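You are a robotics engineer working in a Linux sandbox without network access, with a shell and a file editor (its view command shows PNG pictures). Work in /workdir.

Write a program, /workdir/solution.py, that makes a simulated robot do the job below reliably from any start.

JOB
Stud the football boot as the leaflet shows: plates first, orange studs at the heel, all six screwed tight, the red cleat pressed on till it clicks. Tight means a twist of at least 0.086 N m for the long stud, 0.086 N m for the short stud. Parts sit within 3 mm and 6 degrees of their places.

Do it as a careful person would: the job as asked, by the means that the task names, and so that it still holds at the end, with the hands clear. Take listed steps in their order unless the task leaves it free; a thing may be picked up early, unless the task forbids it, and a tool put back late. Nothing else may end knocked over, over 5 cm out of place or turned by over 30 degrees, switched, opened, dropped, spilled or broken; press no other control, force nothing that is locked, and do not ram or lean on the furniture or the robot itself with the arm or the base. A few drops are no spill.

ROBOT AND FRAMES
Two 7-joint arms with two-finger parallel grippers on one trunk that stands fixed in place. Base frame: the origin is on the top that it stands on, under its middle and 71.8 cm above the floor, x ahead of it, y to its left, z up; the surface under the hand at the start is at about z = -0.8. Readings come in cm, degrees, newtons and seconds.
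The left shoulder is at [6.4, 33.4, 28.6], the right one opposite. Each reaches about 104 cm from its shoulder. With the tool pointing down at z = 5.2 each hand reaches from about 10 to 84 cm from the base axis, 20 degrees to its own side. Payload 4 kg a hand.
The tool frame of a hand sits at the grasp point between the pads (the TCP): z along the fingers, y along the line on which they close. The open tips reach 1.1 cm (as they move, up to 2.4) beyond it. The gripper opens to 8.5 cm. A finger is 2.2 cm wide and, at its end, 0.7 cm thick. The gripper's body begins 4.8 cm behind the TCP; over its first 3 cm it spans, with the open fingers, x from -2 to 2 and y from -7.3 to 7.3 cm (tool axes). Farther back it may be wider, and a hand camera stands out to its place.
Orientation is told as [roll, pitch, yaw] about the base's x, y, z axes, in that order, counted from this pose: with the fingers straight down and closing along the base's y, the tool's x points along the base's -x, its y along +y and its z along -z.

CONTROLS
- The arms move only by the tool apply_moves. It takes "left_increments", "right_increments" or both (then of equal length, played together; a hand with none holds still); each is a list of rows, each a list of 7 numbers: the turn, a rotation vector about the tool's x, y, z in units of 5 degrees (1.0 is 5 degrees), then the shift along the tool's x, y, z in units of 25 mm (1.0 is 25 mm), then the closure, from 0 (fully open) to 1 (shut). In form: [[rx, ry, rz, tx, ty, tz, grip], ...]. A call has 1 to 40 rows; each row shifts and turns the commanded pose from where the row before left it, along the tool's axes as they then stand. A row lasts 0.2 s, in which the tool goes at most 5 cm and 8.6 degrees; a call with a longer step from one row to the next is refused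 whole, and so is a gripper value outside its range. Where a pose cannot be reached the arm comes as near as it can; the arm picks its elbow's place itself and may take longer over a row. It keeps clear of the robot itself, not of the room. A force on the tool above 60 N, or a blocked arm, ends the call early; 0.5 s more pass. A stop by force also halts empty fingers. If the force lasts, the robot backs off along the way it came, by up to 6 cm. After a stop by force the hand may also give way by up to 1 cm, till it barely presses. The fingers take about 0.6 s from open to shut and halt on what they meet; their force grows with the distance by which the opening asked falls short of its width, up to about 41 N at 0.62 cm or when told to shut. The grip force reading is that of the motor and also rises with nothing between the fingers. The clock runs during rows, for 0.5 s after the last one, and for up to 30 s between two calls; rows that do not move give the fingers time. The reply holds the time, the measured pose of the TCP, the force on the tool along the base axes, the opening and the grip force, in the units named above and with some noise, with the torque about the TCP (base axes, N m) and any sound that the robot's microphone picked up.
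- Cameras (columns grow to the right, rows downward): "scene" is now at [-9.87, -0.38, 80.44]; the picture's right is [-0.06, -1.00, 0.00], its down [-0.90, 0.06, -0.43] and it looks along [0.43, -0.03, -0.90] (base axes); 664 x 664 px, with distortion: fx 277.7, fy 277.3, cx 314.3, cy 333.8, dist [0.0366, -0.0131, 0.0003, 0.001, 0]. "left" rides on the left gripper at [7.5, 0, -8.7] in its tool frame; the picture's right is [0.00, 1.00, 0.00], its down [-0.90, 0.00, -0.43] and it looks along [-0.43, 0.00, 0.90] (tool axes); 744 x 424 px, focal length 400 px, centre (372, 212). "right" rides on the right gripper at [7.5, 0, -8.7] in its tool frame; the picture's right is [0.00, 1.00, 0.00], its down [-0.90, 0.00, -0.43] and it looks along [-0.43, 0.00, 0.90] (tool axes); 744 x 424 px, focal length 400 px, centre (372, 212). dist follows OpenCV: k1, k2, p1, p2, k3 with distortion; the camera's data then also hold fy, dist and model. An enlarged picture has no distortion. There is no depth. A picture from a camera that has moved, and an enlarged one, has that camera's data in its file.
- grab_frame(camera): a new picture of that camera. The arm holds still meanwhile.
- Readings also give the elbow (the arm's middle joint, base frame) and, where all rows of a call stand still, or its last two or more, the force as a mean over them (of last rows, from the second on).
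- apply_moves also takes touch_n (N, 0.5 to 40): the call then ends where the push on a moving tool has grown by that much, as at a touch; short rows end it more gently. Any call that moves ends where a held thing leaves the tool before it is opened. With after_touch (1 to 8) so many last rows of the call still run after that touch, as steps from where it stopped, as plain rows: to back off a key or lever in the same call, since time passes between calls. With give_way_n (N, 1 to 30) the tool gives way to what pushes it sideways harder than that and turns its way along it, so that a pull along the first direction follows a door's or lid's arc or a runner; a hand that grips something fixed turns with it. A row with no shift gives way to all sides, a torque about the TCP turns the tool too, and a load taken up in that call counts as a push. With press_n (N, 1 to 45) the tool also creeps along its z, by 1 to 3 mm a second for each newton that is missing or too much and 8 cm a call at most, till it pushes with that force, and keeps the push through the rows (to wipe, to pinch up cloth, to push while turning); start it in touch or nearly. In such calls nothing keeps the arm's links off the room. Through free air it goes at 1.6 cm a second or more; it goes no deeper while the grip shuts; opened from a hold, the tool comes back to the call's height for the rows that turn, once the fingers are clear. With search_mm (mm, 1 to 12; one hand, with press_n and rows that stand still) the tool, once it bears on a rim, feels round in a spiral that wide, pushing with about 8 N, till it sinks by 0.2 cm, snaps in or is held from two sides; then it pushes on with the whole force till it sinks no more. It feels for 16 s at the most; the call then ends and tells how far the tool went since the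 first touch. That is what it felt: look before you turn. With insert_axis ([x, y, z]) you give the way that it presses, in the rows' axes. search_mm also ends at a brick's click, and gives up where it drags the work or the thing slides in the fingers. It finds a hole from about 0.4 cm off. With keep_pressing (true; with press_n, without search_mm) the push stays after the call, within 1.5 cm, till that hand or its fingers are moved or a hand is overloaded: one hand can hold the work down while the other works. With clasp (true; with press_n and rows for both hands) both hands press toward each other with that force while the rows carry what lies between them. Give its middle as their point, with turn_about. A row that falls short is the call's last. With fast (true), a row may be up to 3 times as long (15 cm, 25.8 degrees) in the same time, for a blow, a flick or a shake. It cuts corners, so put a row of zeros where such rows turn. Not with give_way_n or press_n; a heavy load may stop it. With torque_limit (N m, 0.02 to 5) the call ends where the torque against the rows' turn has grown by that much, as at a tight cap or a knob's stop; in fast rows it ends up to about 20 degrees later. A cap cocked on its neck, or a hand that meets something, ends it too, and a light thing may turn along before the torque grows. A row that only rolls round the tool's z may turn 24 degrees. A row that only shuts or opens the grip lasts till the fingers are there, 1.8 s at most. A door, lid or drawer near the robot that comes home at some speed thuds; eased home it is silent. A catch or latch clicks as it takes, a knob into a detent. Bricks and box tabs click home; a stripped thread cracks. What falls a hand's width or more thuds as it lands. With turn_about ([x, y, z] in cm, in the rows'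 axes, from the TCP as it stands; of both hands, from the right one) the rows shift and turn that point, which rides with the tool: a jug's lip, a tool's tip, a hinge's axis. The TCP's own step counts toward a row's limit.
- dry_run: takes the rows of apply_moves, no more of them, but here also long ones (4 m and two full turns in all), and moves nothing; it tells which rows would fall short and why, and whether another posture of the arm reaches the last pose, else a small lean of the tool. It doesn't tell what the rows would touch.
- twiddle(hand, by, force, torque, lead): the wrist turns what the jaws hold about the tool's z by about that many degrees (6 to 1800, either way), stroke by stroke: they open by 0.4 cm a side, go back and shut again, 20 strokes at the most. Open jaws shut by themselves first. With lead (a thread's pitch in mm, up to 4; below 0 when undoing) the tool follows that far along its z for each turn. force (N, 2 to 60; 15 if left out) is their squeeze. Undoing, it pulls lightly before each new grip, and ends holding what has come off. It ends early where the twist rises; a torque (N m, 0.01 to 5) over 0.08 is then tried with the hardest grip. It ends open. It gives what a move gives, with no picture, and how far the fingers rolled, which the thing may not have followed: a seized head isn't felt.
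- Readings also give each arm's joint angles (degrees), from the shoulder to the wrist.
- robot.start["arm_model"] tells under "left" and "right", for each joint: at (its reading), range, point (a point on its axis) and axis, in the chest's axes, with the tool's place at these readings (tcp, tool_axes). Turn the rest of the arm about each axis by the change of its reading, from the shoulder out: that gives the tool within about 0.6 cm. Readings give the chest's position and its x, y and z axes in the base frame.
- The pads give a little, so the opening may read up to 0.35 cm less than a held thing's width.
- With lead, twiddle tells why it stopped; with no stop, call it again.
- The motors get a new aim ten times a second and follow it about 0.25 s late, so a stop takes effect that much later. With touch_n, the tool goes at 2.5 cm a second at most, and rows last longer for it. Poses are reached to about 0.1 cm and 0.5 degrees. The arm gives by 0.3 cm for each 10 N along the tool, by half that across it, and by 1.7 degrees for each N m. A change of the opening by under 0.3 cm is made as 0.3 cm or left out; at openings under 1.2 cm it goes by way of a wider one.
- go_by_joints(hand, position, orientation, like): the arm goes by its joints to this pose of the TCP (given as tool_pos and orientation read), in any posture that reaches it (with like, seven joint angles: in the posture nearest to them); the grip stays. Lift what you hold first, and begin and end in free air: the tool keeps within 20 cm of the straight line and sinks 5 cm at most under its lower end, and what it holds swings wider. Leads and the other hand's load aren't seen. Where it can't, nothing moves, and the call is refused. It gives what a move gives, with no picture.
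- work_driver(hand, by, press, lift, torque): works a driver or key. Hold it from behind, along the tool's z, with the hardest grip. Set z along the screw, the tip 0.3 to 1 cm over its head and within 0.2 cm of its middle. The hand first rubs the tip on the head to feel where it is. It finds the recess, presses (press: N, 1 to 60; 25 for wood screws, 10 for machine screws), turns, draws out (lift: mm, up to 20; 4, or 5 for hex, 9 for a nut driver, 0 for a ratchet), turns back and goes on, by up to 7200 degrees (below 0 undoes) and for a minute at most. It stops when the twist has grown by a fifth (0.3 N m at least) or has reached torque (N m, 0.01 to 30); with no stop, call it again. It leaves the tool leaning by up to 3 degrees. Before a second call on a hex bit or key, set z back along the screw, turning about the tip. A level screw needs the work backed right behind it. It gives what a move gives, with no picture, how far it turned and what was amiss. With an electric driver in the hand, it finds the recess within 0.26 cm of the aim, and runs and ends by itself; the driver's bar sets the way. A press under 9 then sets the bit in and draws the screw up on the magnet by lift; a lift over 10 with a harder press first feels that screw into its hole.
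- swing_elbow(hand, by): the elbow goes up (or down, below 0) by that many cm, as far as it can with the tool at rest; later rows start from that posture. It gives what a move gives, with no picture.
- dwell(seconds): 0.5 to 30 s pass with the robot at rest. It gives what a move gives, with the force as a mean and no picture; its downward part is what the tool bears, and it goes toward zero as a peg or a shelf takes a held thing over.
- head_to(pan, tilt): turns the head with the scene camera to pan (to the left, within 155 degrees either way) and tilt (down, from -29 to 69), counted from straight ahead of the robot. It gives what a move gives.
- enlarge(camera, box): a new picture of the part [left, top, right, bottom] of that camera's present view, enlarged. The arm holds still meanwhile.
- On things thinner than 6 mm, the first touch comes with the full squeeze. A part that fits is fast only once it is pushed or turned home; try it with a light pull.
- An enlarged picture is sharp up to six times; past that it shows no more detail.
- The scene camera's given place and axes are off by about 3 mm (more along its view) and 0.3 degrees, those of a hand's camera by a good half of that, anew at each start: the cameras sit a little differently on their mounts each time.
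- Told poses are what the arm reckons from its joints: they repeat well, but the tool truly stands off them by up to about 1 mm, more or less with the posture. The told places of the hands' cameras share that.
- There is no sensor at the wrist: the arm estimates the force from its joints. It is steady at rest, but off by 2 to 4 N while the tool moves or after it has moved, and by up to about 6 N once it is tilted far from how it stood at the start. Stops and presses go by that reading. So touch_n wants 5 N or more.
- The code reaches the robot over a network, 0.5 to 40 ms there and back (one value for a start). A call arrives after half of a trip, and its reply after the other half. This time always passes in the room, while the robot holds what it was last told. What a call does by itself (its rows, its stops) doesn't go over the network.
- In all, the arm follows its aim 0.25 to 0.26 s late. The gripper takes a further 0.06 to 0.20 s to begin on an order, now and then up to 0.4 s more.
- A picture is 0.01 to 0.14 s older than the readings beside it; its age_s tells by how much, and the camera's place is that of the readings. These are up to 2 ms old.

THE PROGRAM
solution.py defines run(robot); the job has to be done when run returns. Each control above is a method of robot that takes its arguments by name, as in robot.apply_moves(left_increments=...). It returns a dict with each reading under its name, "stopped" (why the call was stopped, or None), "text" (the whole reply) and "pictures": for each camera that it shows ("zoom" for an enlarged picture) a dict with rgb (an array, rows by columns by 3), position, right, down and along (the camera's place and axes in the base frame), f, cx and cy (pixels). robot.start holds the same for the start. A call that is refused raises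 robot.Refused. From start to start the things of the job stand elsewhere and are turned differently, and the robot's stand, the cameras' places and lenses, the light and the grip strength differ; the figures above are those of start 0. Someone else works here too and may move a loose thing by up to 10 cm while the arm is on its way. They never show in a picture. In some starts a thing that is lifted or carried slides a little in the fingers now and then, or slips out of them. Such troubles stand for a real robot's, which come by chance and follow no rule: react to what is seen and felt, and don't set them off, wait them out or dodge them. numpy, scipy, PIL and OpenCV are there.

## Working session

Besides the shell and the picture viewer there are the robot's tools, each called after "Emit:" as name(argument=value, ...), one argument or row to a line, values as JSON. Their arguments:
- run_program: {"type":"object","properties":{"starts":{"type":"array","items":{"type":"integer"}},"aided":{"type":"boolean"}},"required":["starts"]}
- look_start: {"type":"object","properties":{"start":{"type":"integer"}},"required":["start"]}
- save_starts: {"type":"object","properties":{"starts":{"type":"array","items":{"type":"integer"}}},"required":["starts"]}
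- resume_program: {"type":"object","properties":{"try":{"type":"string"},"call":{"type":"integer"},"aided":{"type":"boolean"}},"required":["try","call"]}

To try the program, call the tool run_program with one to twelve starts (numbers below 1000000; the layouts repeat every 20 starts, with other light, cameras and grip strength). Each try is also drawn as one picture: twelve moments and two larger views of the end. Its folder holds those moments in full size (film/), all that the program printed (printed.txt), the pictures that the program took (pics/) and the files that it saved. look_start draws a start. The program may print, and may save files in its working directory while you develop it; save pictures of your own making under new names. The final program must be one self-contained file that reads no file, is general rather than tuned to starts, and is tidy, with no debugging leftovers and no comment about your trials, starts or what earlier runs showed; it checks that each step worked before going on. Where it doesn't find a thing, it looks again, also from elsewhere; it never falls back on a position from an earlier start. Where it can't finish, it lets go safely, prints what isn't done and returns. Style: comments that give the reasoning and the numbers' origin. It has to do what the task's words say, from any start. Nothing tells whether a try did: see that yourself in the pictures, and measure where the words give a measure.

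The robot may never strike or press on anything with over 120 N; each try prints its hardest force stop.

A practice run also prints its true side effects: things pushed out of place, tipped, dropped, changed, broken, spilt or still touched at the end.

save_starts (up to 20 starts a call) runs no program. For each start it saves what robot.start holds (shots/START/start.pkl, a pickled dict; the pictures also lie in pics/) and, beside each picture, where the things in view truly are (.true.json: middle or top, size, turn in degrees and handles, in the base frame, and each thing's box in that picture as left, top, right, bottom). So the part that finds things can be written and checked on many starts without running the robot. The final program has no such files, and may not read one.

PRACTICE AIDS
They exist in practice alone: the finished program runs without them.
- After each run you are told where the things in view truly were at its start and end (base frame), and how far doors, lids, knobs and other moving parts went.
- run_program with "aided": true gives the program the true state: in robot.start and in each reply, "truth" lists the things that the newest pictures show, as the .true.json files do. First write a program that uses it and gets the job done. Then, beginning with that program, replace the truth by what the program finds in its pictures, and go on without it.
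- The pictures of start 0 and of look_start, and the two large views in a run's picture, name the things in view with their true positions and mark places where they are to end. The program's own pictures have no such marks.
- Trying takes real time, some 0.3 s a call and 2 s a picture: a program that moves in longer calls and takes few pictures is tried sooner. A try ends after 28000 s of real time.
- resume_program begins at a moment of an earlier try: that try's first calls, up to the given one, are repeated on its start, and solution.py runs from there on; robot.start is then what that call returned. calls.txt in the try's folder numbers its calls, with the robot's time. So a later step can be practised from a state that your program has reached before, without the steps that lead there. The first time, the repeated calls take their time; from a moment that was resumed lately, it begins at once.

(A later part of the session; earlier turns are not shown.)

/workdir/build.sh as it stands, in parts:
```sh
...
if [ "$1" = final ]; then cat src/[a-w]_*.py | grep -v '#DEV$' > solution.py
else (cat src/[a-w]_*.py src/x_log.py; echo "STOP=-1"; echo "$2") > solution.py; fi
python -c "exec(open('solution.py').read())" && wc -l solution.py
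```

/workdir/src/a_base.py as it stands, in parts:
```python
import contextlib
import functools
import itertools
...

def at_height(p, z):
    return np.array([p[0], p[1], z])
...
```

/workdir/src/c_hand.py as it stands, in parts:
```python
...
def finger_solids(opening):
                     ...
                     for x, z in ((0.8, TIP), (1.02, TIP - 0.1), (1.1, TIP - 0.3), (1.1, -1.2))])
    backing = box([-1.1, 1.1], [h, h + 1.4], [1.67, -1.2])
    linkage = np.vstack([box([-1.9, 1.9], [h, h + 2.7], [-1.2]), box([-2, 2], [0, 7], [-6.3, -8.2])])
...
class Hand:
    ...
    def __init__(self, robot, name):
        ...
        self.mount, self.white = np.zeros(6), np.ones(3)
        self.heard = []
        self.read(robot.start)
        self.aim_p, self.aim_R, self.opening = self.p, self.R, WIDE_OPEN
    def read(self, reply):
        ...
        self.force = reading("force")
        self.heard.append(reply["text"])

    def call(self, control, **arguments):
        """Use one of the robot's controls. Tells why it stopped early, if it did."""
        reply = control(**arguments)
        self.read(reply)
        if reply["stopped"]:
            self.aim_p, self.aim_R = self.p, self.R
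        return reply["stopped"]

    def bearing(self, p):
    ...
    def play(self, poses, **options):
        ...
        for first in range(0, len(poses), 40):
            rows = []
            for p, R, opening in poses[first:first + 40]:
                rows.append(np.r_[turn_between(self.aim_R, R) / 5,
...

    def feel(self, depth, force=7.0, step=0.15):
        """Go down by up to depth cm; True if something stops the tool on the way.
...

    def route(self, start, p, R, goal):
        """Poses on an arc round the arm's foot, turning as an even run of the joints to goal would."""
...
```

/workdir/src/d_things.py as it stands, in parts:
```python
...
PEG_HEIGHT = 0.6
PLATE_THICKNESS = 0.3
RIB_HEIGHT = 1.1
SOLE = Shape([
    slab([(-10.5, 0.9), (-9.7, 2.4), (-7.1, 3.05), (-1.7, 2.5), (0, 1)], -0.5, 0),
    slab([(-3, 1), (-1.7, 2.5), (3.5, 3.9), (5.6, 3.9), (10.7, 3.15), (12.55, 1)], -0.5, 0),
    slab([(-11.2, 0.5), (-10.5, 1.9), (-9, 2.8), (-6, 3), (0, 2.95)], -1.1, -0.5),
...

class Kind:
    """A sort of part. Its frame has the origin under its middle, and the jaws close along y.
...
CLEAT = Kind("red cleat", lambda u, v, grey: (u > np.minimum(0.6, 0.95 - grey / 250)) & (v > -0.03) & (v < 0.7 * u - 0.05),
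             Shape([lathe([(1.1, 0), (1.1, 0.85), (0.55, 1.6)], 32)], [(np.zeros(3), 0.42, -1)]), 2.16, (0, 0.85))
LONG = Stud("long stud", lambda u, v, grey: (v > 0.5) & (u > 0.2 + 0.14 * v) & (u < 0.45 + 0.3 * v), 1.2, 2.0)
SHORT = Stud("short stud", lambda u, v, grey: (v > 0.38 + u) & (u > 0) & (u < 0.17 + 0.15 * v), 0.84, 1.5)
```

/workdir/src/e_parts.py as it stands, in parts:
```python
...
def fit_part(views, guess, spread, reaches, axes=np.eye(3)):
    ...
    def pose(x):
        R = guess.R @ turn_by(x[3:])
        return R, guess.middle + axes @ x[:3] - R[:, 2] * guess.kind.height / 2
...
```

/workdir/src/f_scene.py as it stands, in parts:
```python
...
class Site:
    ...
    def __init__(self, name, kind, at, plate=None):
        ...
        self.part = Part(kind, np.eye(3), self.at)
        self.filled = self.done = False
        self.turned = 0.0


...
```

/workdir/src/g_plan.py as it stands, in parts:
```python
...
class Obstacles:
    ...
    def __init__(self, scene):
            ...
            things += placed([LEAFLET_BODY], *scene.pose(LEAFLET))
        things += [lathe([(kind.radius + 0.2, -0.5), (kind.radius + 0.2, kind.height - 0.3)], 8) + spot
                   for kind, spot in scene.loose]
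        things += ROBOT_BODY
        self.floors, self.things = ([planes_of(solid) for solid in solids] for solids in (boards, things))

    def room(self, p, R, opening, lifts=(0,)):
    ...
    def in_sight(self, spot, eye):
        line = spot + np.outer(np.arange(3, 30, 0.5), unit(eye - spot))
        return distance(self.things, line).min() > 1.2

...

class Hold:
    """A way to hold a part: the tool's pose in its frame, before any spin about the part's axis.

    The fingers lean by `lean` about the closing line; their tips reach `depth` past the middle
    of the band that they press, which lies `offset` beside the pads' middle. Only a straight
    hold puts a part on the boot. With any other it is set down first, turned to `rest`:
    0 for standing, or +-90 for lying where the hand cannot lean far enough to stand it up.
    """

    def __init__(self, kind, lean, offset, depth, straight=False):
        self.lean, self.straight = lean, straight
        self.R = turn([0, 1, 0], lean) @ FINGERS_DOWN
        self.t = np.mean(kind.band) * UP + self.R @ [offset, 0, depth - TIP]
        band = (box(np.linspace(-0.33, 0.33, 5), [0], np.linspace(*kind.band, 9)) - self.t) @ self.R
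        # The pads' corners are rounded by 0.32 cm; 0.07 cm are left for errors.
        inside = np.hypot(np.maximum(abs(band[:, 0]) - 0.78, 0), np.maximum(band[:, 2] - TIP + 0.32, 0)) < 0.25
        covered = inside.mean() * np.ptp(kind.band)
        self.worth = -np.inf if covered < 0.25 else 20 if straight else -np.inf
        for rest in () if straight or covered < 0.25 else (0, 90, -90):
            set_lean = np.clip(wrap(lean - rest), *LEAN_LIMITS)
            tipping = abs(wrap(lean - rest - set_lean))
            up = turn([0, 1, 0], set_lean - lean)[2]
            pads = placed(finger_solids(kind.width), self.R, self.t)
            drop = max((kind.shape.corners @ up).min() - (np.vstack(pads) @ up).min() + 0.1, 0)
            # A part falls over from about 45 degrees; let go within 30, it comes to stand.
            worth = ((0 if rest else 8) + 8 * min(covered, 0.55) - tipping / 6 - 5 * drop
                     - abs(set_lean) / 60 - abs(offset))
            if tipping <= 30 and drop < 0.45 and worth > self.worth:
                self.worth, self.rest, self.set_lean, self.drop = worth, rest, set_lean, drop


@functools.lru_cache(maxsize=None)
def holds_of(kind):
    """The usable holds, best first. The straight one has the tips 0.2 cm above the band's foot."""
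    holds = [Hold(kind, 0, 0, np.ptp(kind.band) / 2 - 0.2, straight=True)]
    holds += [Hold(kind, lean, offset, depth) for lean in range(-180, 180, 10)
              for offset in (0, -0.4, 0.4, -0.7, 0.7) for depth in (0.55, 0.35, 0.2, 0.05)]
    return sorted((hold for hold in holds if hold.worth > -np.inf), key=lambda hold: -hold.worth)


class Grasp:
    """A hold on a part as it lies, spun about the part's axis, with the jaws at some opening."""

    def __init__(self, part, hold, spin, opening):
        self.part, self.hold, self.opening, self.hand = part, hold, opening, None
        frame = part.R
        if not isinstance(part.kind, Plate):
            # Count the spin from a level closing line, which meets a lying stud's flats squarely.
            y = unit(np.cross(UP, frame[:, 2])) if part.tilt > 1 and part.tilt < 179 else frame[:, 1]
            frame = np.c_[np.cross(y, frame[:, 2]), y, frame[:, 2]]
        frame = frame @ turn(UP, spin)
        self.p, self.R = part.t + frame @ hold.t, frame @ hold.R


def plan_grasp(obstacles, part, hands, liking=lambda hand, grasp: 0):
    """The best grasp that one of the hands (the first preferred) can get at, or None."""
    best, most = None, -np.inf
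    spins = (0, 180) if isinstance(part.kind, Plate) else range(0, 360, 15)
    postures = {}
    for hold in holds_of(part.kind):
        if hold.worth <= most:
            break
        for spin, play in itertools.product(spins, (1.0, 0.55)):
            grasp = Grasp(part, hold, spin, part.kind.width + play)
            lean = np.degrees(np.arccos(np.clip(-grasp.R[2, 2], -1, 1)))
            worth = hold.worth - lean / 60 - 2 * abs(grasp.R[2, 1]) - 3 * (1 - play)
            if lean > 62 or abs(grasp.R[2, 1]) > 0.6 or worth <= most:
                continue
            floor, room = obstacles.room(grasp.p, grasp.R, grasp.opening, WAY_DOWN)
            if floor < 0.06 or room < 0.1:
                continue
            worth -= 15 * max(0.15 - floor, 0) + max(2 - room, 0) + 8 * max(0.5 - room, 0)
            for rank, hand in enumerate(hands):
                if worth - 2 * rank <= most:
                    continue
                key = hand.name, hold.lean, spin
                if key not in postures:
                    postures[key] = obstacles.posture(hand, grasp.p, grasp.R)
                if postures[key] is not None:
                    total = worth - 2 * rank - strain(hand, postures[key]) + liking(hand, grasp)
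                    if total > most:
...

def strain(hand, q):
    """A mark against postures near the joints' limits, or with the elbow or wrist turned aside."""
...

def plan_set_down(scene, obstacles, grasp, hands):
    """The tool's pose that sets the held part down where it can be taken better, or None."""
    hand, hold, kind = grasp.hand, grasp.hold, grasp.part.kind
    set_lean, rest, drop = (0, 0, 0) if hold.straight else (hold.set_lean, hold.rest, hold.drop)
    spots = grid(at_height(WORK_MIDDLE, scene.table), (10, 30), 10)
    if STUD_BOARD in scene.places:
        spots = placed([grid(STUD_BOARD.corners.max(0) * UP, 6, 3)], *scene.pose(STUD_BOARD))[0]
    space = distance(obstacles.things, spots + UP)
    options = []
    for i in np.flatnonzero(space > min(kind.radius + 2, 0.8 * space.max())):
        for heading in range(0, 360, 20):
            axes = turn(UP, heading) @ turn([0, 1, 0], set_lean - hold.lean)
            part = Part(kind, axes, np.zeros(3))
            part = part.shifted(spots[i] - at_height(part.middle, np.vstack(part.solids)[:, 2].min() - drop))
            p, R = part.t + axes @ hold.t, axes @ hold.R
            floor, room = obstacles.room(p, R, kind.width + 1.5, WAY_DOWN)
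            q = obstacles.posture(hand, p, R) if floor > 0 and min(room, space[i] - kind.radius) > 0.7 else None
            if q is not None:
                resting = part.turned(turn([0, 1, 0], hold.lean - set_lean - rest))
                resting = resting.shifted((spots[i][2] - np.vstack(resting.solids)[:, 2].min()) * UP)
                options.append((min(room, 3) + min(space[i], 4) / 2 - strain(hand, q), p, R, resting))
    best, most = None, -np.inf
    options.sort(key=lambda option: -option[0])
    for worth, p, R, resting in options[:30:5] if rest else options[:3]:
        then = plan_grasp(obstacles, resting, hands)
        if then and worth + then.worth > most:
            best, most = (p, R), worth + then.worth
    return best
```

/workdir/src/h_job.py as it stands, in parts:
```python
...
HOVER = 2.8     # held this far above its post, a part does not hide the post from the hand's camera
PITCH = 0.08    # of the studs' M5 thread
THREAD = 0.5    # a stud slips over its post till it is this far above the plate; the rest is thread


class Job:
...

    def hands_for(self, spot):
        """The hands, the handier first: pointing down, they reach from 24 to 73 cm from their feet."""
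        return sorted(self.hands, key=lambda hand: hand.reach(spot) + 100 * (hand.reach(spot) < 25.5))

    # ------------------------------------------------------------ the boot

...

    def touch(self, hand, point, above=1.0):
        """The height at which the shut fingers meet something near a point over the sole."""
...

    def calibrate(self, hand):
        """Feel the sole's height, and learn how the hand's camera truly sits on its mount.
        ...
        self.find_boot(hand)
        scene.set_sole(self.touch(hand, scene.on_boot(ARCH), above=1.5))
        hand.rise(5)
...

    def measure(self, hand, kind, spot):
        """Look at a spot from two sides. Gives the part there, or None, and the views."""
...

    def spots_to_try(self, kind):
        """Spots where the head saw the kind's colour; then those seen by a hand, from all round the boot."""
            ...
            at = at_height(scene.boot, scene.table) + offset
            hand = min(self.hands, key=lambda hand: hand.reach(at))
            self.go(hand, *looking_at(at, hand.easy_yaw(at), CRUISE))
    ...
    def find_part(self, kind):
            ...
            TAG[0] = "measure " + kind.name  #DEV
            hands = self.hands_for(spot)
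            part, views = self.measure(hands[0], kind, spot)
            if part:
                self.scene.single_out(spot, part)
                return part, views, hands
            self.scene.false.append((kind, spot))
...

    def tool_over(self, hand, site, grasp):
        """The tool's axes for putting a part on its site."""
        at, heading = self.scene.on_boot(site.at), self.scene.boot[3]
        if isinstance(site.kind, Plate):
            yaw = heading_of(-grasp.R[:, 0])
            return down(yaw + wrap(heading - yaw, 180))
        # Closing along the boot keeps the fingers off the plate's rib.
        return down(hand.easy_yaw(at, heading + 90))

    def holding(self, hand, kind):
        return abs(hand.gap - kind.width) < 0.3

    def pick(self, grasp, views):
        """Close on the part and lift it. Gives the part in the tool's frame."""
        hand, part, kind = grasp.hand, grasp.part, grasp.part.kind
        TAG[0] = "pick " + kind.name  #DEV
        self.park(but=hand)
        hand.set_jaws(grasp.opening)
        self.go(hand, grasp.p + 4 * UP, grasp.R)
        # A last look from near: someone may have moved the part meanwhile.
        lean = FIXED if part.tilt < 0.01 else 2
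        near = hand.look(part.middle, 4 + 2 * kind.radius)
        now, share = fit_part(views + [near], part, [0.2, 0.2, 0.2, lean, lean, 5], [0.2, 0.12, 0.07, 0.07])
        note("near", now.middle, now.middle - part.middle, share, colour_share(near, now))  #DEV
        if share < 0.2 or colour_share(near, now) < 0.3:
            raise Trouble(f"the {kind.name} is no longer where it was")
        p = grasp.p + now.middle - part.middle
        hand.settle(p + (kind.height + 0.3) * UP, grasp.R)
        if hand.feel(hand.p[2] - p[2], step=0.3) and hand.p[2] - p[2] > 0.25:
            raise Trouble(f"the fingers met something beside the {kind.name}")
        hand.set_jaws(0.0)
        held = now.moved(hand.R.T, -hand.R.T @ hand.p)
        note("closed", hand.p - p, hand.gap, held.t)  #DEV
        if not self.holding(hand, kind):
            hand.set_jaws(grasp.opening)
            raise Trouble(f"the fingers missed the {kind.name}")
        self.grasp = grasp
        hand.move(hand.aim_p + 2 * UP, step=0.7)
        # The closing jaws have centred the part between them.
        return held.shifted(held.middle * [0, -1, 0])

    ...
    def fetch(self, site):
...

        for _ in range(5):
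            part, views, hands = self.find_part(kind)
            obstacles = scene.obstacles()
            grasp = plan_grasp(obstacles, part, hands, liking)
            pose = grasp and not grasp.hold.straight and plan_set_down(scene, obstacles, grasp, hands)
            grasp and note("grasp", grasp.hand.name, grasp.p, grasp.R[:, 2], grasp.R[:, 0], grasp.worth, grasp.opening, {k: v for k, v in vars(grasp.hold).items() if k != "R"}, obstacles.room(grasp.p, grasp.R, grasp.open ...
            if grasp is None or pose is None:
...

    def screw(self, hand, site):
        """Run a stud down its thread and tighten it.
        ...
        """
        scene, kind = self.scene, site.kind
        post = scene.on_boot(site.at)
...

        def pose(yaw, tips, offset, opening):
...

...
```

```bash
cd /workdir && cp -r src old/src_015 && cat > e1.py <<'EOF'
from sub import *
sub('a','import contextlib\n','import collections\nimport contextlib\n')
sub('c','backing = box([-1.1, 1.1], [h, h + 1.4], [1.67, -1.2])','backing = box([-1.1, 1.1], [h, h + 1.4], [1.3, -1.2])')
sub('c','''        for _ in range(5):
            miss = (p - self.p) * [1, 1, 0.6]
            if not 0.03 < np.linalg.norm(miss) < 0.5:
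                break
            self.move(self.aim_p + 0.8 * miss)
''','''        for gain, near in ((0.8, 0.03), (0.5, 0.04), (0.4, 0.04), (0.4, 0.05), (0.3, 0.06), (0.3, 0.07)):
            miss = (p - self.p) * [1, 1, 0.7]
            if not near < np.linalg.norm(miss) < 0.5:
                break
            self.move(self.aim_p + gain * miss)
''')
sub('c','''        self.heard = []
''','')
sub('c','''        self.heard.append(reply["text"])
''','''        self.heard = " ".join(line for line in reply["text"].splitlines() if line.startswith("heard"))
''')
sub('c','''    def route(self''','''    def press(self, force, **options):
        """Push straight down with that force. Tells whether something clicked."""
        self.play([(self.aim_p, self.aim_R, self.opening)] * 8, press_n=force,
                  insert_axis=(-self.aim_R[2]).tolist(), **options)
        self.aim_p, self.aim_R = self.p, self.R
        return "snap" in self.heard or "click" in self.heard

    def route(self''')
cut('d','class Kind:','GREEN =','''# Spun by `spin` from closing along a part's y, the jaws find it `width` wide between the heights in `band`.
Grip = collections.namedtuple("Grip", "spin width band")


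class Kind:
    """A sort of part. Its frame has the origin under its middle.

    colour picks its pixels, see View.coloured; the limits lie halfway between the parts'
    colours and those of wood and table.
    """

    # A stud falls over from about 45 degrees; let go within 30, it comes to stand. It can also lie.
    rights_itself, rests = 30, (0, 90, -90)

    def __init__(self, name, colour, shape, *grips):
        self.name, self.colour, self.shape, self.grips = name, colour, shape, grips
        self.height = shape.corners[:, 2].max()
        self.radius = np.linalg.norm(shape.corners[:, :2], axis=1).max()


class Plate(Kind):
    """A plate with holes at y = +-half and a rib between them; it belongs at x on the sole."""

    rights_itself, rests = 70, (0,)

    def __init__(self, name, colour, x, half):
        self.x, self.half = x, half
        solids = [box([-1.3, 1.3], [-half - 1, half + 1], [0, PLATE_THICKNESS]),
                  box([-1.3, 1.3], [-0.37, 0.37], [PLATE_THICKNESS, RIB_HEIGHT])]
        holes = [(np.array([0, y, PLATE_THICKNESS]), 0.33, 1) for y in (-half, half)]
        super().__init__(name, colour, Shape(solids, holes),
                         Grip(0, 0.8, (PLATE_THICKNESS, RIB_HEIGHT)), Grip(90, 2.6, (0, RIB_HEIGHT)))


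class Stud(Kind):
    """A coloured hexagon with rounded corners under a bare metal cone."""

    def __init__(self, name, colour, collar, height):
        ring = [min(0.9, 0.83 / np.cos(np.radians(wrap(a, 60)))) * level(a)
                for corner in range(30, 360, 60) for a in (corner - 8, corner, corner + 8)]
        solids = [np.vstack([ring, ring + collar * UP]), lathe([(0.8, collar), (0.53, height)])]
        shape = Shape(solids, [(np.zeros(3), 0.3, -1)], spacing=0.1)
        super().__init__(name, colour, shape, Grip(0, 1.7, (0, collar)))


''')
sub('d','[(np.zeros(3), 0.42, -1)]), 2.16, (0, 0.85))','[(np.zeros(3), 0.42, -1)]),\n             Grip(0, 2.2, (0, 0.85)))')
sub('e','R = guess.R @ turn_by(x[3:])','R = guess.R @ turn_by([x[3], x[4], 0]) @ turn_by(x[5] * UP)')

sub('g','''        things += [lathe([(kind.radius + 0.2, -0.5), (kind.radius + 0.2, kind.height - 0.3)], 8) + spot
                   for kind, spot in scene.loose]
        things += ROBOT_BODY
        self.floors, self.things = ([planes_of(solid) for solid in solids] for solids in (boards, things))
''','''        parts = [lathe([(kind.radius + 0.2, -0.5), (kind.radius + 0.2, kind.height - 0.3)], 8) + spot
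                 for kind, spot in scene.loose]
        self.floors, self.large, parts = ([planes_of(solid) for solid in solids]
                                          for solids in (boards, things + ROBOT_BODY, parts))
        self.things = self.large + parts
''')
sub('g','return distance(self.things, line).min() > 1.2','return distance(self.large, line).min() > 1.2')
cut('g','class Hold:','class Grasp:','''class Hold:
    """A way to hold a part: the tool's pose in its frame, before any spin about the part's axis.

    The fingers lean by `lean` about the closing line, and the band that they press lies `offset`
    beside the pads' middle. In a direct hold, which puts the part on the boot, their tips end
    0.2 cm above the band's foot. In any other they reach `depth` past its middle, and the part is
    set down first, turned to `rest`: 0 for standing, or +-90 for lying where the hand cannot
    lean far enough to stand it up.
    """

    def __init__(self, kind, grip, lean, offset, depth=None):
        self.grip, self.lean, self.direct = grip, lean, depth is None
        self.R = turn(UP, grip.spin) @ leaning(lean)
        self.t = np.mean(grip.band) * UP + self.R @ [offset, 0, (depth or 0) - TIP]
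        fingers = np.vstack(placed(finger_solids(grip.width), self.R, self.t))
        if self.direct:
            self.t[2] += grip.band[0] + 0.2 - fingers[:, 2].min()
            self.worth = 20 - abs(lean) / 10 - grip.spin / 90
            return
        band = box(np.linspace(-0.33, 0.33, 5), [0], np.linspace(*grip.band, 9)) @ turn(UP, -grip.spin)
        x, _, z = ((band - self.t) @ self.R).T
        # The pads' corners are rounded by 0.32 cm; 0.07 cm are left for errors.
        inside = np.hypot(np.maximum(abs(x) - 0.78, 0), np.maximum(z - TIP + 0.32, 0)) < 0.25
        covered = inside.mean() * np.ptp(grip.band)
        self.worth = -np.inf
        for rest in kind.rests if covered > 0.25 else ():
            set_lean = np.clip(wrap(lean - rest), *LEAN_LIMITS)
            tipping = abs(wrap(lean - rest - set_lean)) / kind.rights_itself
            up = (leaning(set_lean) @ self.R.T)[2]
            drop = max((kind.shape.corners @ up).min() - (fingers @ up).min() + 0.1, 0)
            worth = ((0 if rest else 8) + 8 * min(covered, 0.55) - 5 * tipping - 5 * drop
                     - abs(set_lean) / 60 - abs(offset))
            if tipping <= 1 and drop < 0.45 and worth > self.worth:
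                self.worth, self.rest, self.set_lean, self.drop = worth, rest, set_lean, drop


@functools.lru_cache(maxsize=None)
def holds_of(kind):
    """The usable holds, best first. A leaning pad holds with its lower corner."""
    holds = [Hold(kind, grip, lean, np.clip(lean / 40, -0.5, 0.5))
             for grip in kind.grips for lean in range(-30, 31, 10)]
    holds += [Hold(kind, grip, lean, offset, depth) for grip in kind.grips for lean in range(-180, 180, 10)
              for offset in (0, -0.4, 0.4, -0.7, 0.7) for depth in (0.55, 0.35, 0.2, 0.05)]
    return sorted((hold for hold in holds if hold.worth > -np.inf), key=lambda hold: -hold.worth)


''')
sub('a','''def at_height(''','''def leaning(lean):
    """Tool axes leant about the closing line; above 0 the camera goes up."""
    return turn([0, 1, 0], lean) @ FINGERS_DOWN


def at_height(''')
cut('g','class Grasp:','def strain','''class Grasp:
    """A hold on a part as it lies, spun about the part's axis, with the jaws `play` wider than the part.

    release is the tool's pose for putting the part down again, at first where it lay.
    """

    def __init__(self, part, hold, spin, play):
        self.part, self.hold, self.hand = part, hold, None
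        self.width, self.opening = hold.grip.width, hold.grip.width + play
        frame = part.R
        if not isinstance(part.kind, Plate):
            # Count the spin from a level closing line, which meets a lying stud's flats squarely.
            y = unit(np.cross(UP, frame[:, 2])) if 1 < part.tilt < 179 else frame[:, 1]
            frame = np.c_[np.cross(y, frame[:, 2]), y, frame[:, 2]]
        self.frame = frame @ turn(UP, spin)
        self.release = self.p, self.R = part.t + self.frame @ hold.t, self.frame @ hold.R


def plan_grasp(obstacles, part, hands, liking=lambda hand, grasp: 0):
    """The best grasp that one of the hands (the first preferred) can get at, or None."""
    best, most = None, -np.inf
    spins = (0, 180) if isinstance(part.kind, Plate) else range(0, 360, 15)
    postures = {}
    for hold in holds_of(part.kind):
        if hold.worth <= most:
            break
        for spin, play in itertools.product(spins, (1.0, 0.55)):
            grasp = Grasp(part, hold, spin, play)
            lean = np.degrees(np.arccos(np.clip(-grasp.R[2, 2], -1, 1)))
            worth = hold.worth - lean / 60 - 2 * abs(grasp.R[2, 1]) - 3 * (1 - play)
            if lean > 62 or abs(grasp.R[2, 1]) > 0.6 or worth <= most:
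                continue
            floor, room = obstacles.room(grasp.p, grasp.R, grasp.opening, WAY_DOWN)
            if floor < 0.06 or room < 0.1:
                continue
            worth -= 15 * max(0.15 - floor, 0) + max(2 - room, 0) + 8 * max(0.5 - room, 0)
            # The farther hand has to work close by the other arm.
            for hand, mark in zip(hands, (0, 6)):
                if worth - mark <= most:
                    continue
                key = hand.name, hold.grip, hold.lean, spin
                if key not in postures:
                    postures[key] = obstacles.posture(hand, grasp.p, grasp.R)
                if postures[key] is not None:
                    total = worth - mark - strain(hand, postures[key]) + liking(hand, grasp)
                    if total > most:
                        best, most, grasp.hand, grasp.worth = grasp, total, hand, total
    return best


''')
cut('g','def plan_set_down',None,'''def plan_set_down(scene, obstacles, grasp, hands):
    """The tool's pose that sets the held part down where it can be taken better, or None.

    The places on offer are the stud board and, as second choice, the bare table along the boot.
    """
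    hand, hold, kind = grasp.hand, grasp.hold, grasp.part.kind
    spots = scene.on_boot(box([-6, -2, 2, 6], [-13, 13], [-SOLE_HEIGHT]))
    if STUD_BOARD in scene.places:
        spots = np.vstack([spots, *placed([grid(STUD_BOARD.corners.max(0) * UP, 6, 3)], *scene.pose(STUD_BOARD))])
    space = np.minimum(distance(obstacles.things, spots + UP), 6)
    options = []
    for spot, free in zip(spots, space):
        for heading in range(0, 360, 20) if free > kind.radius + 1.2 else ():
            R = turn(UP, heading) @ leaning(hold.set_lean)
            part = Part(kind, R @ hold.R.T, np.zeros(3))
            lowest = min(np.vstack(part.solids), key=lambda corner: corner[2])
            p = spot + part.R @ hold.t - at_height(part.middle, lowest[2] - hold.drop)
            floor, room = obstacles.room(p, R, grasp.width + 1.5, WAY_DOWN)
            q = obstacles.posture(hand, p, R) if floor > 0 and room > 0.7 else None
            if q is not None:
                resting = Part(kind, turn(UP, heading) @ leaning(hold.lean - hold.rest) @ hold.R.T, np.zeros(3))
                resting = resting.shifted(spot - at_height(resting.middle, np.vstack(resting.solids)[:, 2].min()))
                worth = min(room, 3) + min(free, 4) / 2 - strain(hand, q) + 3 * (spot[2] - scene.table)
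                options.append((worth, p, R, resting))
    best, most = None, -np.inf
    options.sort(key=lambda option: -option[0])
    for worth, p, R, resting in options[:30:5] if hold.rest else options[:3]:
        then = plan_grasp(obstacles, resting, sorted(hands, key=lambda hand: hand.reach(resting.t)))
        if then and worth + then.worth > most:
            best, most = (p, R), worth + then.worth
    return best
''')

cut('h','    def hands_for','    # ------------------------------------------------------------ the boot','''    def hands_for(self, spot):
        """The hands, the nearer first."""
        return sorted(self.hands, key=lambda hand: hand.reach(spot))

''')
cut('h','    def touch(','    def calibrate','''    def touch(self, hand, point, opening, above):
        """The height at which the finger tips meet something within `above` cm of a point on the boot."""
        R = down(hand.easy_yaw(point, self.scene.boot[3] + 90))
        self.go(hand, point + (TIP + above + 2) * UP, R)
        hand.set_jaws(opening)
        hand.move(point + (TIP + above) * UP, R)
        if not hand.feel(2 * above, step=0.1):
            raise Trouble("the fingers met nothing")
        return hand.p[2] - TIP

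''')
sub('h','scene.set_sole(self.touch(hand, scene.on_boot(ARCH), above=1.5))','scene.set_sole(self.touch(hand, scene.on_boot(ARCH), 1.3, above=1.5))')
cut('h','    def measure(','    def spots_to_try','''    def viewpoints(self, hand, spot):
        """Two poses, best at right angles, from which the hand's camera sees a spot; or none."""
        obstacles, poses = self.scene.obstacles(), {}
        for yaw in range(0, 360, 20):
            p, R = looking_at(spot, yaw, CRUISE)
            if obstacles.in_sight(spot, p + R @ CAMERA) and min(obstacles.room(p, R, WIDE_OPEN)) > 4:
                q = hand.chain.posture(p, R)
                if q is not None and min(arm.reach(p) for arm in self.hands) > 19:
                    poses[yaw] = p, R, strain(hand, q)
        pair = min(((a, b) for a, b in itertools.combinations(poses, 2) if abs(wrap(a - b)) >= 40), default=(),
                   key=lambda ab: abs(abs(wrap(ab[0] - ab[1])) - 90) / 40 + poses[ab[0]][2] + poses[ab[1]][2])
        return [poses[yaw][:2] for yaw in pair]

    def measure(self, kind, spot):
        """Look at a spot from two sides. Gives the part there, or None, and the views."""
        for hand in self.hands_for(spot):
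            views = []
            for pose in self.viewpoints(hand, spot):
                self.go(hand, *pose)
                if hand.opening < WIDE_OPEN:
                    hand.set_jaws(WIDE_OPEN)
                views.append(hand.look(spot, 5 + 2 * kind.radius))
            if views:
                return (measure_plate if isinstance(kind, Plate) else measure_round)(views, kind, spot), views
        return None, []

''')
sub('h','''            hands = self.hands_for(spot)
            part, views = self.measure(hands[0], kind, spot)
''','''            part, views = self.measure(kind, spot)
''')
sub('h','return part, views, hands','return part, views')
sub('h','hand = min(self.hands, key=lambda hand: hand.reach(at))','hand = self.hands_for(at)[0]')
cut('h','    def tool_over','    def screw','''    def tool_over(self, hand, site, grasp):
        """The tool's axes for putting a part on its site."""
        heading = self.scene.boot[3]
        if isinstance(site.kind, Plate):
            heading += 180 * (grasp.frame[:, 0] @ level(heading) < 0)
        else:
            # Closing along the boot keeps the fingers off the plate's rib.
            heading = hand.easy_yaw(self.scene.on_boot(site.at), heading + 90)
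        return turn(UP, heading) @ grasp.hold.R

    def pick(self, grasp, views):
        """Close on the part and lift it. Gives the part in the tool's frame."""
        hand, part, kind = grasp.hand, grasp.part, grasp.part.kind
        TAG[0] = "pick " + kind.name  #DEV
        self.park(but=hand)
        hand.set_jaws(grasp.opening)
        self.go(hand, grasp.p + 4 * UP, grasp.R)
        # A last look from near: someone may have moved the part meanwhile.
        lean = FIXED if part.tilt < 0.01 else 2
        near = hand.look(part.middle, 4 + 2 * kind.radius)
        now, share = fit_part(views + [near], part, [0.2, 0.2, 0.2, lean, lean, 5], [0.2, 0.12, 0.07, 0.07])
        note("near", now.middle, now.middle - part.middle, share, colour_share(near, now))  #DEV
        if share < 0.2 or colour_share(near, now) < 0.3:
            raise Trouble(f"the {kind.name} is no longer where it was")
        p = grasp.p + now.middle - part.middle
        hand.settle(p + (kind.height + 0.3) * UP, grasp.R)
        if hand.feel(hand.p[2] - p[2], step=0.3) and hand.p[2] - p[2] > 0.25:
            raise Trouble(f"the fingers met something beside the {kind.name}")
        hand.set_jaws(0.0)
        note("closed", hand.p - p, hand.gap)  #DEV
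        if not hand.holds(grasp.width):
            hand.set_jaws(grasp.opening)
            raise Trouble(f"the fingers missed the {kind.name}")
        # The closing jaws have squared the part up and centred it between them.
        held = Part(kind, grasp.hold.R.T, hand.R.T @ (now.t - hand.p) * [1, 0, 1])
        self.grasp = grasp
        hand.move(hand.aim_p + 2 * UP, step=0.7)
        return held

    def set_down(self):
        """Lower the held part till it touches, and let go."""
        grasp, hand = self.grasp, self.grasp.hand
        p, R = grasp.release
        if hand.holds(grasp.width):
            self.go(hand, p + 1.5 * UP, R)
        if hand.holds(grasp.width) and hand.feel(1.6):
            hand.move(hand.aim_p + 0.08 * UP)
        note("set down", hand.p - p, hand.gap)  #DEV
        self.let_go(1.5)
        hand.move(hand.aim_p + 3 * UP, step=1.0)

    def let_go(self, play):
        self.grasp.hand.set_jaws(self.grasp.width + play)
        self.grasp = None

    def fetch(self, site):
        """Take a part for the site in a direct hold; one that has fallen over is stood up first."""
        kind, scene = site.kind, self.scene

        def liking(hand, grasp):
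            if not grasp.hold.direct:
                return 0
            p, R = scene.on_boot(site.at) + (TIP + 1) * UP, self.tool_over(hand, site, grasp)
            q = obstacles.posture(hand, p, R) if obstacles.room(p, R, grasp.opening, (4, 10))[1] > 1.5 else None
            return -np.inf if q is None else -strain(hand, q)

        for _ in range(5):
            part, views = self.find_part(kind)
            obstacles = scene.obstacles()
            grasp = plan_grasp(obstacles, part, self.hands_for(part.t), liking)
            if grasp and not grasp.hold.direct:
                grasp.release = plan_set_down(scene, obstacles, grasp, self.hands)
            grasp and note("grasp", grasp.hand.name, grasp.p, grasp.R[:, 2], grasp.R[:, 0], grasp.worth, grasp.opening, {k: v for k, v in vars(grasp.hold).items() if k not in ("R", "grip")}, obstacles.room(grasp.p, grasp.R, grasp.opening, WAY_DOWN), grasp.release and (grasp.release[0], grasp.release[1][:, 2]))  #DEV
            if grasp is None or grasp.release is None:
                raise Trouble(f"the fingers cannot get at the {kind.name}")
            held = self.pick(grasp, views)
            if grasp.hold.direct:
                return held
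            self.set_down()
        raise Trouble(f"the {kind.name} does not stay upright")

    # ------------------------------------------------------------ putting it on

    def line_up(self, site, held):
        """Hover over the site and see in one picture how the part sits in the fingers and where the posts are.

        Gives the tool's pose that would have the part seated.
        """
        scene, grasp, hand, kind = self.scene, self.grasp, self.grasp.hand, site.kind
        TAG[0] = "hover " + kind.name  #DEV

        def seated():
            R = self.tool_over(hand, site, grasp)
            return scene.on_boot(site.at) - R @ held.t, R

        for _ in range(4):
            p, R = seated()
            if hand.holds(grasp.width):
                self.go(hand, p + (POST_HEIGHT + HOVER - site.at[2]) * UP, R)
            if not hand.holds(grasp.width):
                raise Trouble(f"the {kind.name} slipped out of the fingers")
            view = hand.look(scene.on_boot(site.at) + 1.5 * UP, 10)
            guess = held.moved(hand.R, hand.p)
            part, share = fit_part([view], guess, [0.06, 0.03, 0.1, FIXED, FIXED, 20 if site.plate else FIXED],
                                   [0.2, 0.12, 0.07, 0.07], hand.R)
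            note("in hand", hand.R.T @ (part.t - guess.t), part.middle, share, colour_share(view, part), hand.gap, self.robot.near(part.middle))  #DEV
            held = held.shifted(hand.R.T @ (part.t - guess.t))
            view.paint(view.free, part.solids, 0, 0.1 * view.scale(part.t))
            if not scene.pin_boot(view):
                self.find_boot(hand)
            elif np.linalg.norm(seated()[0] - p) < 0.5:
                return seated()
        raise Trouble("the boot's posts are not to be made out")

    def put_on(self, site, held):
        """Lower the part over its posts or peg as far as it goes by itself, and let go."""
        hand, kind = self.grasp.hand, site.kind
        p, R = self.line_up(site, held)
        top = (PEG_HEIGHT if kind is CLEAT else POST_HEIGHT) - site.at[2]
        rest = THREAD if site.plate else BEAD if kind is CLEAT else 0
        hand.settle(p + (top + 0.35) * UP, R)
        note("settled", hand.p - p)  #DEV
        hand.feel(top + 0.35 - rest + 0.15)
        note("touch", hand.p - p, hand.force)  #DEV
        if hand.p[2] - p[2] > rest + 0.15:
            site.clicked = hand.press(9, search_mm=3)
            note("search", hand.p - p, hand.force)  #DEV
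        if hand.p[2] - p[2] > rest + 0.2 or not hand.holds(self.grasp.width):
            raise Trouble(f"the {kind.name} did not go on")
        if kind is CLEAT and not site.clicked:
            site.clicked = hand.press(25, search_mm=2)
        self.let_go(0.65)
        site.filled, site.turned = True, 0.0
        hand.move(hand.aim_p + 2.5 * UP, step=1.0)

    def is_on(self, hand, site):
        """Look whether the part is at its site, and where the boot now is."""
        scene, at = self.scene, self.scene.on_boot(site.at)
        TAG[0] = "check " + site.kind.name  #DEV
        self.go(hand, *looking_at(at, hand.easy_yaw(at, scene.boot[3] + 90), at[2] + 10))
        hand.set_jaws(WIDE_OPEN)
        view = hand.look(at, 14)
        if not scene.pin_boot(view):
            self.find_boot(hand)
            raise Trouble("the boot has moved")
        guess = site.part.moved(*scene.pose(SOLE)).shifted(site.to_go * UP)
        part, share = fit_part([view], guess, [0.3, 0.3, FIXED, FIXED, FIXED, 20 if site.plate else 3],
                               [0.3, 0.2, 0.1, 0.07])
        note("is on", part.t - guess.t, share, colour_share(view, part), self.robot.near(part.middle))  #DEV
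        return np.linalg.norm(part.t - guess.t) < 0.25 and share > 0.3 and colour_share(view, part) > 0.3

''')
sub('c','''    def feel(self''','''    def holds(self, width):
        return abs(self.gap - width) < 0.3

    def feel(self''')
sub('h','''PITCH = 0.08    # of the studs' M5 thread
THREAD = 0.5    # a stud slips over its post till it is this far above the plate; the rest is thread
''','')
sub('d','''PLATE_THICKNESS = 0.3
''','''PLATE_THICKNESS = 0.3
PITCH = 0.08    # of the studs' M5 thread
THREAD = 0.5    # a stud slips over its post till it is this far above the plate; the rest is thread
BEAD = 0.15     # the cleat slips over its peg till it is this far above the sole; the rest needs a push
''')
sub('f','''        self.filled = self.done = False
        self.turned = 0.0
''','''        self.filled = self.clicked = self.done = False
        self.turned = 0.0

    @property
    def to_go(self):
        """How far a stud should still be above its seat, by the degrees that it has been turned."""
        return max(THREAD - self.turned * PITCH / 360, 0) if self.plate else 0
''')
s=open('src/h_job.py').read()
i=s.index('    def screw'); j=s.index('    def check_height')
b=s[i:j].replace('kind.width','width').replace('kind.band[1]','collar').replace('''        scene, kind = self.scene, site.kind
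''','''        scene, (_, width, (_, collar)) = self.scene, site.kind.grips[0]
''').replace('self.holding(hand, kind)','hand.holds(width)').replace('to_go = max(THREAD - site.turned * PITCH / 360, 0)','to_go = site.to_go').replace('''        yaw = middle + wrap(heading_of(-hand.aim_R[:, 0]) - middle)
''','''        yaw = middle
        hand.set_jaws(loose)
        self.go(hand, post + (TIP + 3) * UP, down(yaw))
''')
open('src/h_job.py','w').write(s[:i]+b+s[j:])
cut('h','    def check_height',None,'''    def check_seat(self, hand, site):
        """Feel whether the part is right down. A cleat that has not clicked yet gets the hardest push."""
        top = self.scene.on_boot(site.at) + site.kind.height * UP
        excess = self.touch(hand, top, 0.3, above=0.8) - top[2]
        if site.kind is CLEAT and not site.clicked:
            site.clicked = hand.press(45)
            excess = self.touch(hand, top, 0.3, above=0.8) - top[2]
        note("height", excess, site.clicked)  #DEV
        hand.rise(3)
        if excess > 0.2:
            raise Trouble(f"the {site.name} stands {10 * excess:.1f} mm too high")
        if site.kind is CLEAT and not site.clicked:
            raise Trouble("the cleat did not click")

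    def fit(self, site):
        hand = self.hands[0]
        if not site.filled:
            held = self.fetch(site)
            hand = self.grasp.hand
            self.put_on(site, held)
        if not self.is_on(hand, site):
            site.filled = site.clicked = False
            raise Trouble(f"the {site.name} is not in its place")
        if site.plate:
            self.screw(hand, site)
            self.is_on(hand, site)
        if not isinstance(site.kind, Plate):
            self.check_seat(hand, site)
        site.done = True

    def make_safe(self):
        """Put down whatever is still held."""
        if self.grasp:
            self.grasp.hand.rise(3)
            try:
                self.set_down()
            except Trouble:
                self.grasp.hand.feel(40, step=0.5)
                self.let_go(1.5)

    def persist(self, step, *arguments):
        """Try a step several times. Gives None once it has worked, else what went wrong last."""
        for _ in range(4):
            try:
                return step(*arguments)
            except (Trouble, self.robot.Refused) as trouble:
                reason = str(trouble)
                print("Trouble:", reason[:150])
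                note("TROUBLE", reason)  #DEV
                self.make_safe()
        return reason

    def run(self):
        if self.persist(self.prepare) is None:
            for site in self.scene.sites:
                if site is not self.scene.sites[STOP] and self.scene.sites.index(site) in SKIP: continue  #DEV
                note("SITE", site.name)  #DEV
                self.persist(self.fit, site)
                if site is self.scene.sites[STOP]: break  #DEV
        self.park()


def run(robot):
    Job(robot).run()
''')
sub('c','''            rows = []
            for p, R, opening in poses[first:first + 40]:''','''            rows = []
            for p, R, opening in poses[first:first + 40]:''')
sub('c','''        reply = control(**arguments)
''','''        try:
            reply = control(**arguments)
        except self.robot.Refused:
            self.aim_p, self.aim_R = self.p, self.R
            raise
''')
EOF
python e1.py && sed -i 's/echo "STOP=-1"/echo "STOP=-1; SKIP=()"/' build.sh && ./build.sh dev && cat > t17.py <<'EOF'
exec(open('dev.py').read())
import json
K={'long stud':LONG,'short stud':SHORT,'centre cleat':CLEAT,'black stud plate':BLACK,'blue stud plate':BLUE,'green stud plate':GREEN}
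note=lambda *a:None
for n in map(int,sys.argv[1:]):
    s=pickle.load(open(f'shots/{n}/start.pkl','rb'))
    T=json.load(open(glob.glob(f'shots/{n}/pics/*scene*.true.json')[0])); T=T if isinstance(T,list) else T['things']
    class Rb: start=s
    J=Job(Rb); sc=J.scene
    b=[t for t in T if t['name']=='football boot'][0]; sc.table=b['foot_top_z'][0]
    sc.places[SOLE]=np.r_[at_height(b['centre']-1.2*level(b['yaw']),sc.table+15.05),b['yaw']]
    l=[t for t in T if t['name']=='football boot leaflet'][0]
    sc.places[LEAFLET]=np.r_[at_height(l['centre']-9.65*level(l['yaw']+90),sc.table),l['yaw']+90]
    P=[(K[t['name']],t) for t in T if t['name'] in K]
    out=[]; t0=time.time()
    for site in sc.sites:
        c=[x for x in P if x[0] is site.kind]
        if not c: continue
        k,t=c[0]; P.remove(c[0])
        sc.loose=[(kk,at_height(tt['centre'],tt['foot_top_z'][0]+.5)) for kk,tt in P]
        if t['tilt']<8:
            part=Part(k,turn(UP,t['yaw']),at_height(t['centre'],t['foot_top_z'][0]))
            O=sc.obstacles()
            def liking(hand,grasp):
                if not grasp.hold.direct: return 0
                p,R=sc.on_boot(site.at)+(TIP+1)*UP,J.tool_over(hand,site,grasp)
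                q=O.posture(hand,p,R) if O.room(p,R,grasp.opening,(4,10))[1]>1.5 else None
                return -np.inf if q is None else -strain(hand,q)
            hs=J.hands_for(part.t)
            g=plan_grasp(O,part,hs,liking)
            v=J.viewpoints(hs[0],part.middle)
            out.append(k.name[:3]+(' NONE' if not g else ' %s%s%d w%.0f'%(g.hand.name[0],'x' if g.hold.grip.spin else '',g.hold.lean,g.worth))+('' if v else ' NOVIEW'))
        site.filled=True
    print(n,' | '.join(out),round(time.time()-t0))
EOF
(python t17.py 0 1 2 3 4 5 6 7 8 9 > o1.txt 2>&1 &) ; python t17.py 10 11 12 13 14 15 16 17 18 19; sleep 5; cat o1.txt
```

```text
1833 solution.py
10 gre lx-30 w15 | blu l0 w18 | bla l0 w16 | red r0 w19 | lon r-20 w17 | lon r0 w19 | sho r-20 w15 | sho r0 w19 | sho r-30 w14 | sho r-20 w18 11
11 gre lx-20 w16 | blu l0 w19 | bla l0 w16 | red r0 w20 | sho r10 w16 | sho r0 w20 | sho r-20 w17 | sho r-10 w19 7
12 gre lx-10 w17 | blu l0 w20 | bla l0 w19 | red r0 w19 | lon r-20 w17 | lon r0 w20 | sho r-10 w17 | sho r-30 w15 | sho r-10 w19 8
13 gre lx-30 w15 | blu l-10 w18 | bla lx-30 w14 | red r0 w19 | lon r-20 w17 | lon r0 w19 | sho r-20 w17 | sho r0 w20 | sho r-30 w16 | sho r-10 w19 10
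14 gre lx-10 w16 | blu l0 w20 | bla l0 w18 | red r0 w20 | lon r-10 w19 | lon r0 w20 | sho r-10 w19 | sho r-20 w16 | sho r0 w20 5
15 gre lx-20 w16 | blu l0 w19 | bla lx-20 w16 | red r0 w20 | lon r-10 w19 | lon r0 w20 | sho r-20 w17 | sho r0 w20 | sho r-10 w17 | sho r0 w20 6
16 gre lx-20 w16 | blu l0 w20 | bla l0 w18 | red r0 w19 | lon r-30 w16 | lon r0 w20 | sho r-20 w17 | sho r0 w16 | sho r-10 w18 9
17 gre lx-30 w15 | blu l0 w18 | bla lx-20 w15 | red r0 w18 | lon r-20 w17 | lon r0 w20 | sho r-30 w15 | sho r0 w19 | sho r-30 w16 | sho r-20 w17 13
18 gre lx-20 w16 | blu l0 w19 | bla lx-20 w16 | lon r-20 w17 | lon r0 w20 | sho r-20 w17 | sho r0 w19 | sho r0 w18 | sho r0 w19 7
19 gre lx-20 w16 | blu l0 w19 | bla lx-10 w17 | sho r-20 w17 | sho r-10 w17 | sho r-10 w19 5
0 gre lx-20 w15 | blu l0 w18 | bla lx-10 w16 | red r0 w20 | lon r-10 w19 | lon r0 w20 | sho r-10 w18 | sho r0 w20 | sho r-20 w17 | sho r0 w19 7
1 gre lx-30 w15 | blu lx-10 w18 | bla lx-20 w16 | red r0 w19 | lon r-20 w17 | lon r0 w20 | sho r-10 w17 | sho r-20 w16 | sho r-10 w19 8
2 gre lx-10 w17 | blu l0 w20 | bla l0 w18 | red r0 w19 | lon r-30 w15 | lon r0 w20 | sho r-20 w17 | sho r0 w19 | sho r-10 w18 | sho r-10 w19 8
3 gre lx-30 w14 | blu lx-10 w16 | bla lx-20 w15 | red r0 w20 | lon r-30 w16 | lon r0 w20 | sho r-20 w17 | sho r-10 w18 | sho r-20 w17 | sho r-10 w18 10
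4 gre lx-10 w17 | blu l0 w20 | bla l0 w18 | red r0 w19 | lon r-20 w17 | lon r0 w20 | sho r-20 w17 | sho r0 w15 | sho r-10 w19 8
5 gre lx-10 w17 | blu l0 w20 | bla l0 w18 | red r0 w19 | lon r-10 w17 | sho r-20 w17 | sho r0 w20 | sho r0 w17 | sho r-10 w19 7
6 gre lx-30 w15 | blu lx-10 w17 | bla lx-20 w16 | red r0 w20 | lon r-10 w19 | sho r-20 w17 | sho r0 w20 | sho r0 w18 | sho r-10 w19 7
7 gre lx-20 w16 | blu l0 w20 | bla l-10 w17 | red r0 w20 | lon r-20 w16 | lon r0 w19 | sho r-10 w17 | sho r0 w20 | sho r-10 w18 | sho r-10 w19 8
8 gre lx-20 w15 | blu l0 w18 | bla lx-10 w17 | red r0 w20 | lon r-20 w16 | lon r0 w20 | sho r-10 w18 | sho r0 w18 | sho r-10 w19 8
9 gre lx-10 w17 | blu l0 w20 | bla l0 w19 | red r0 w19 | lon r-20 w17 | lon r0 w20 | sho r-20 w17 | sho r0 w20 | sho r-30 w14 | sho r-10 w19 8
```

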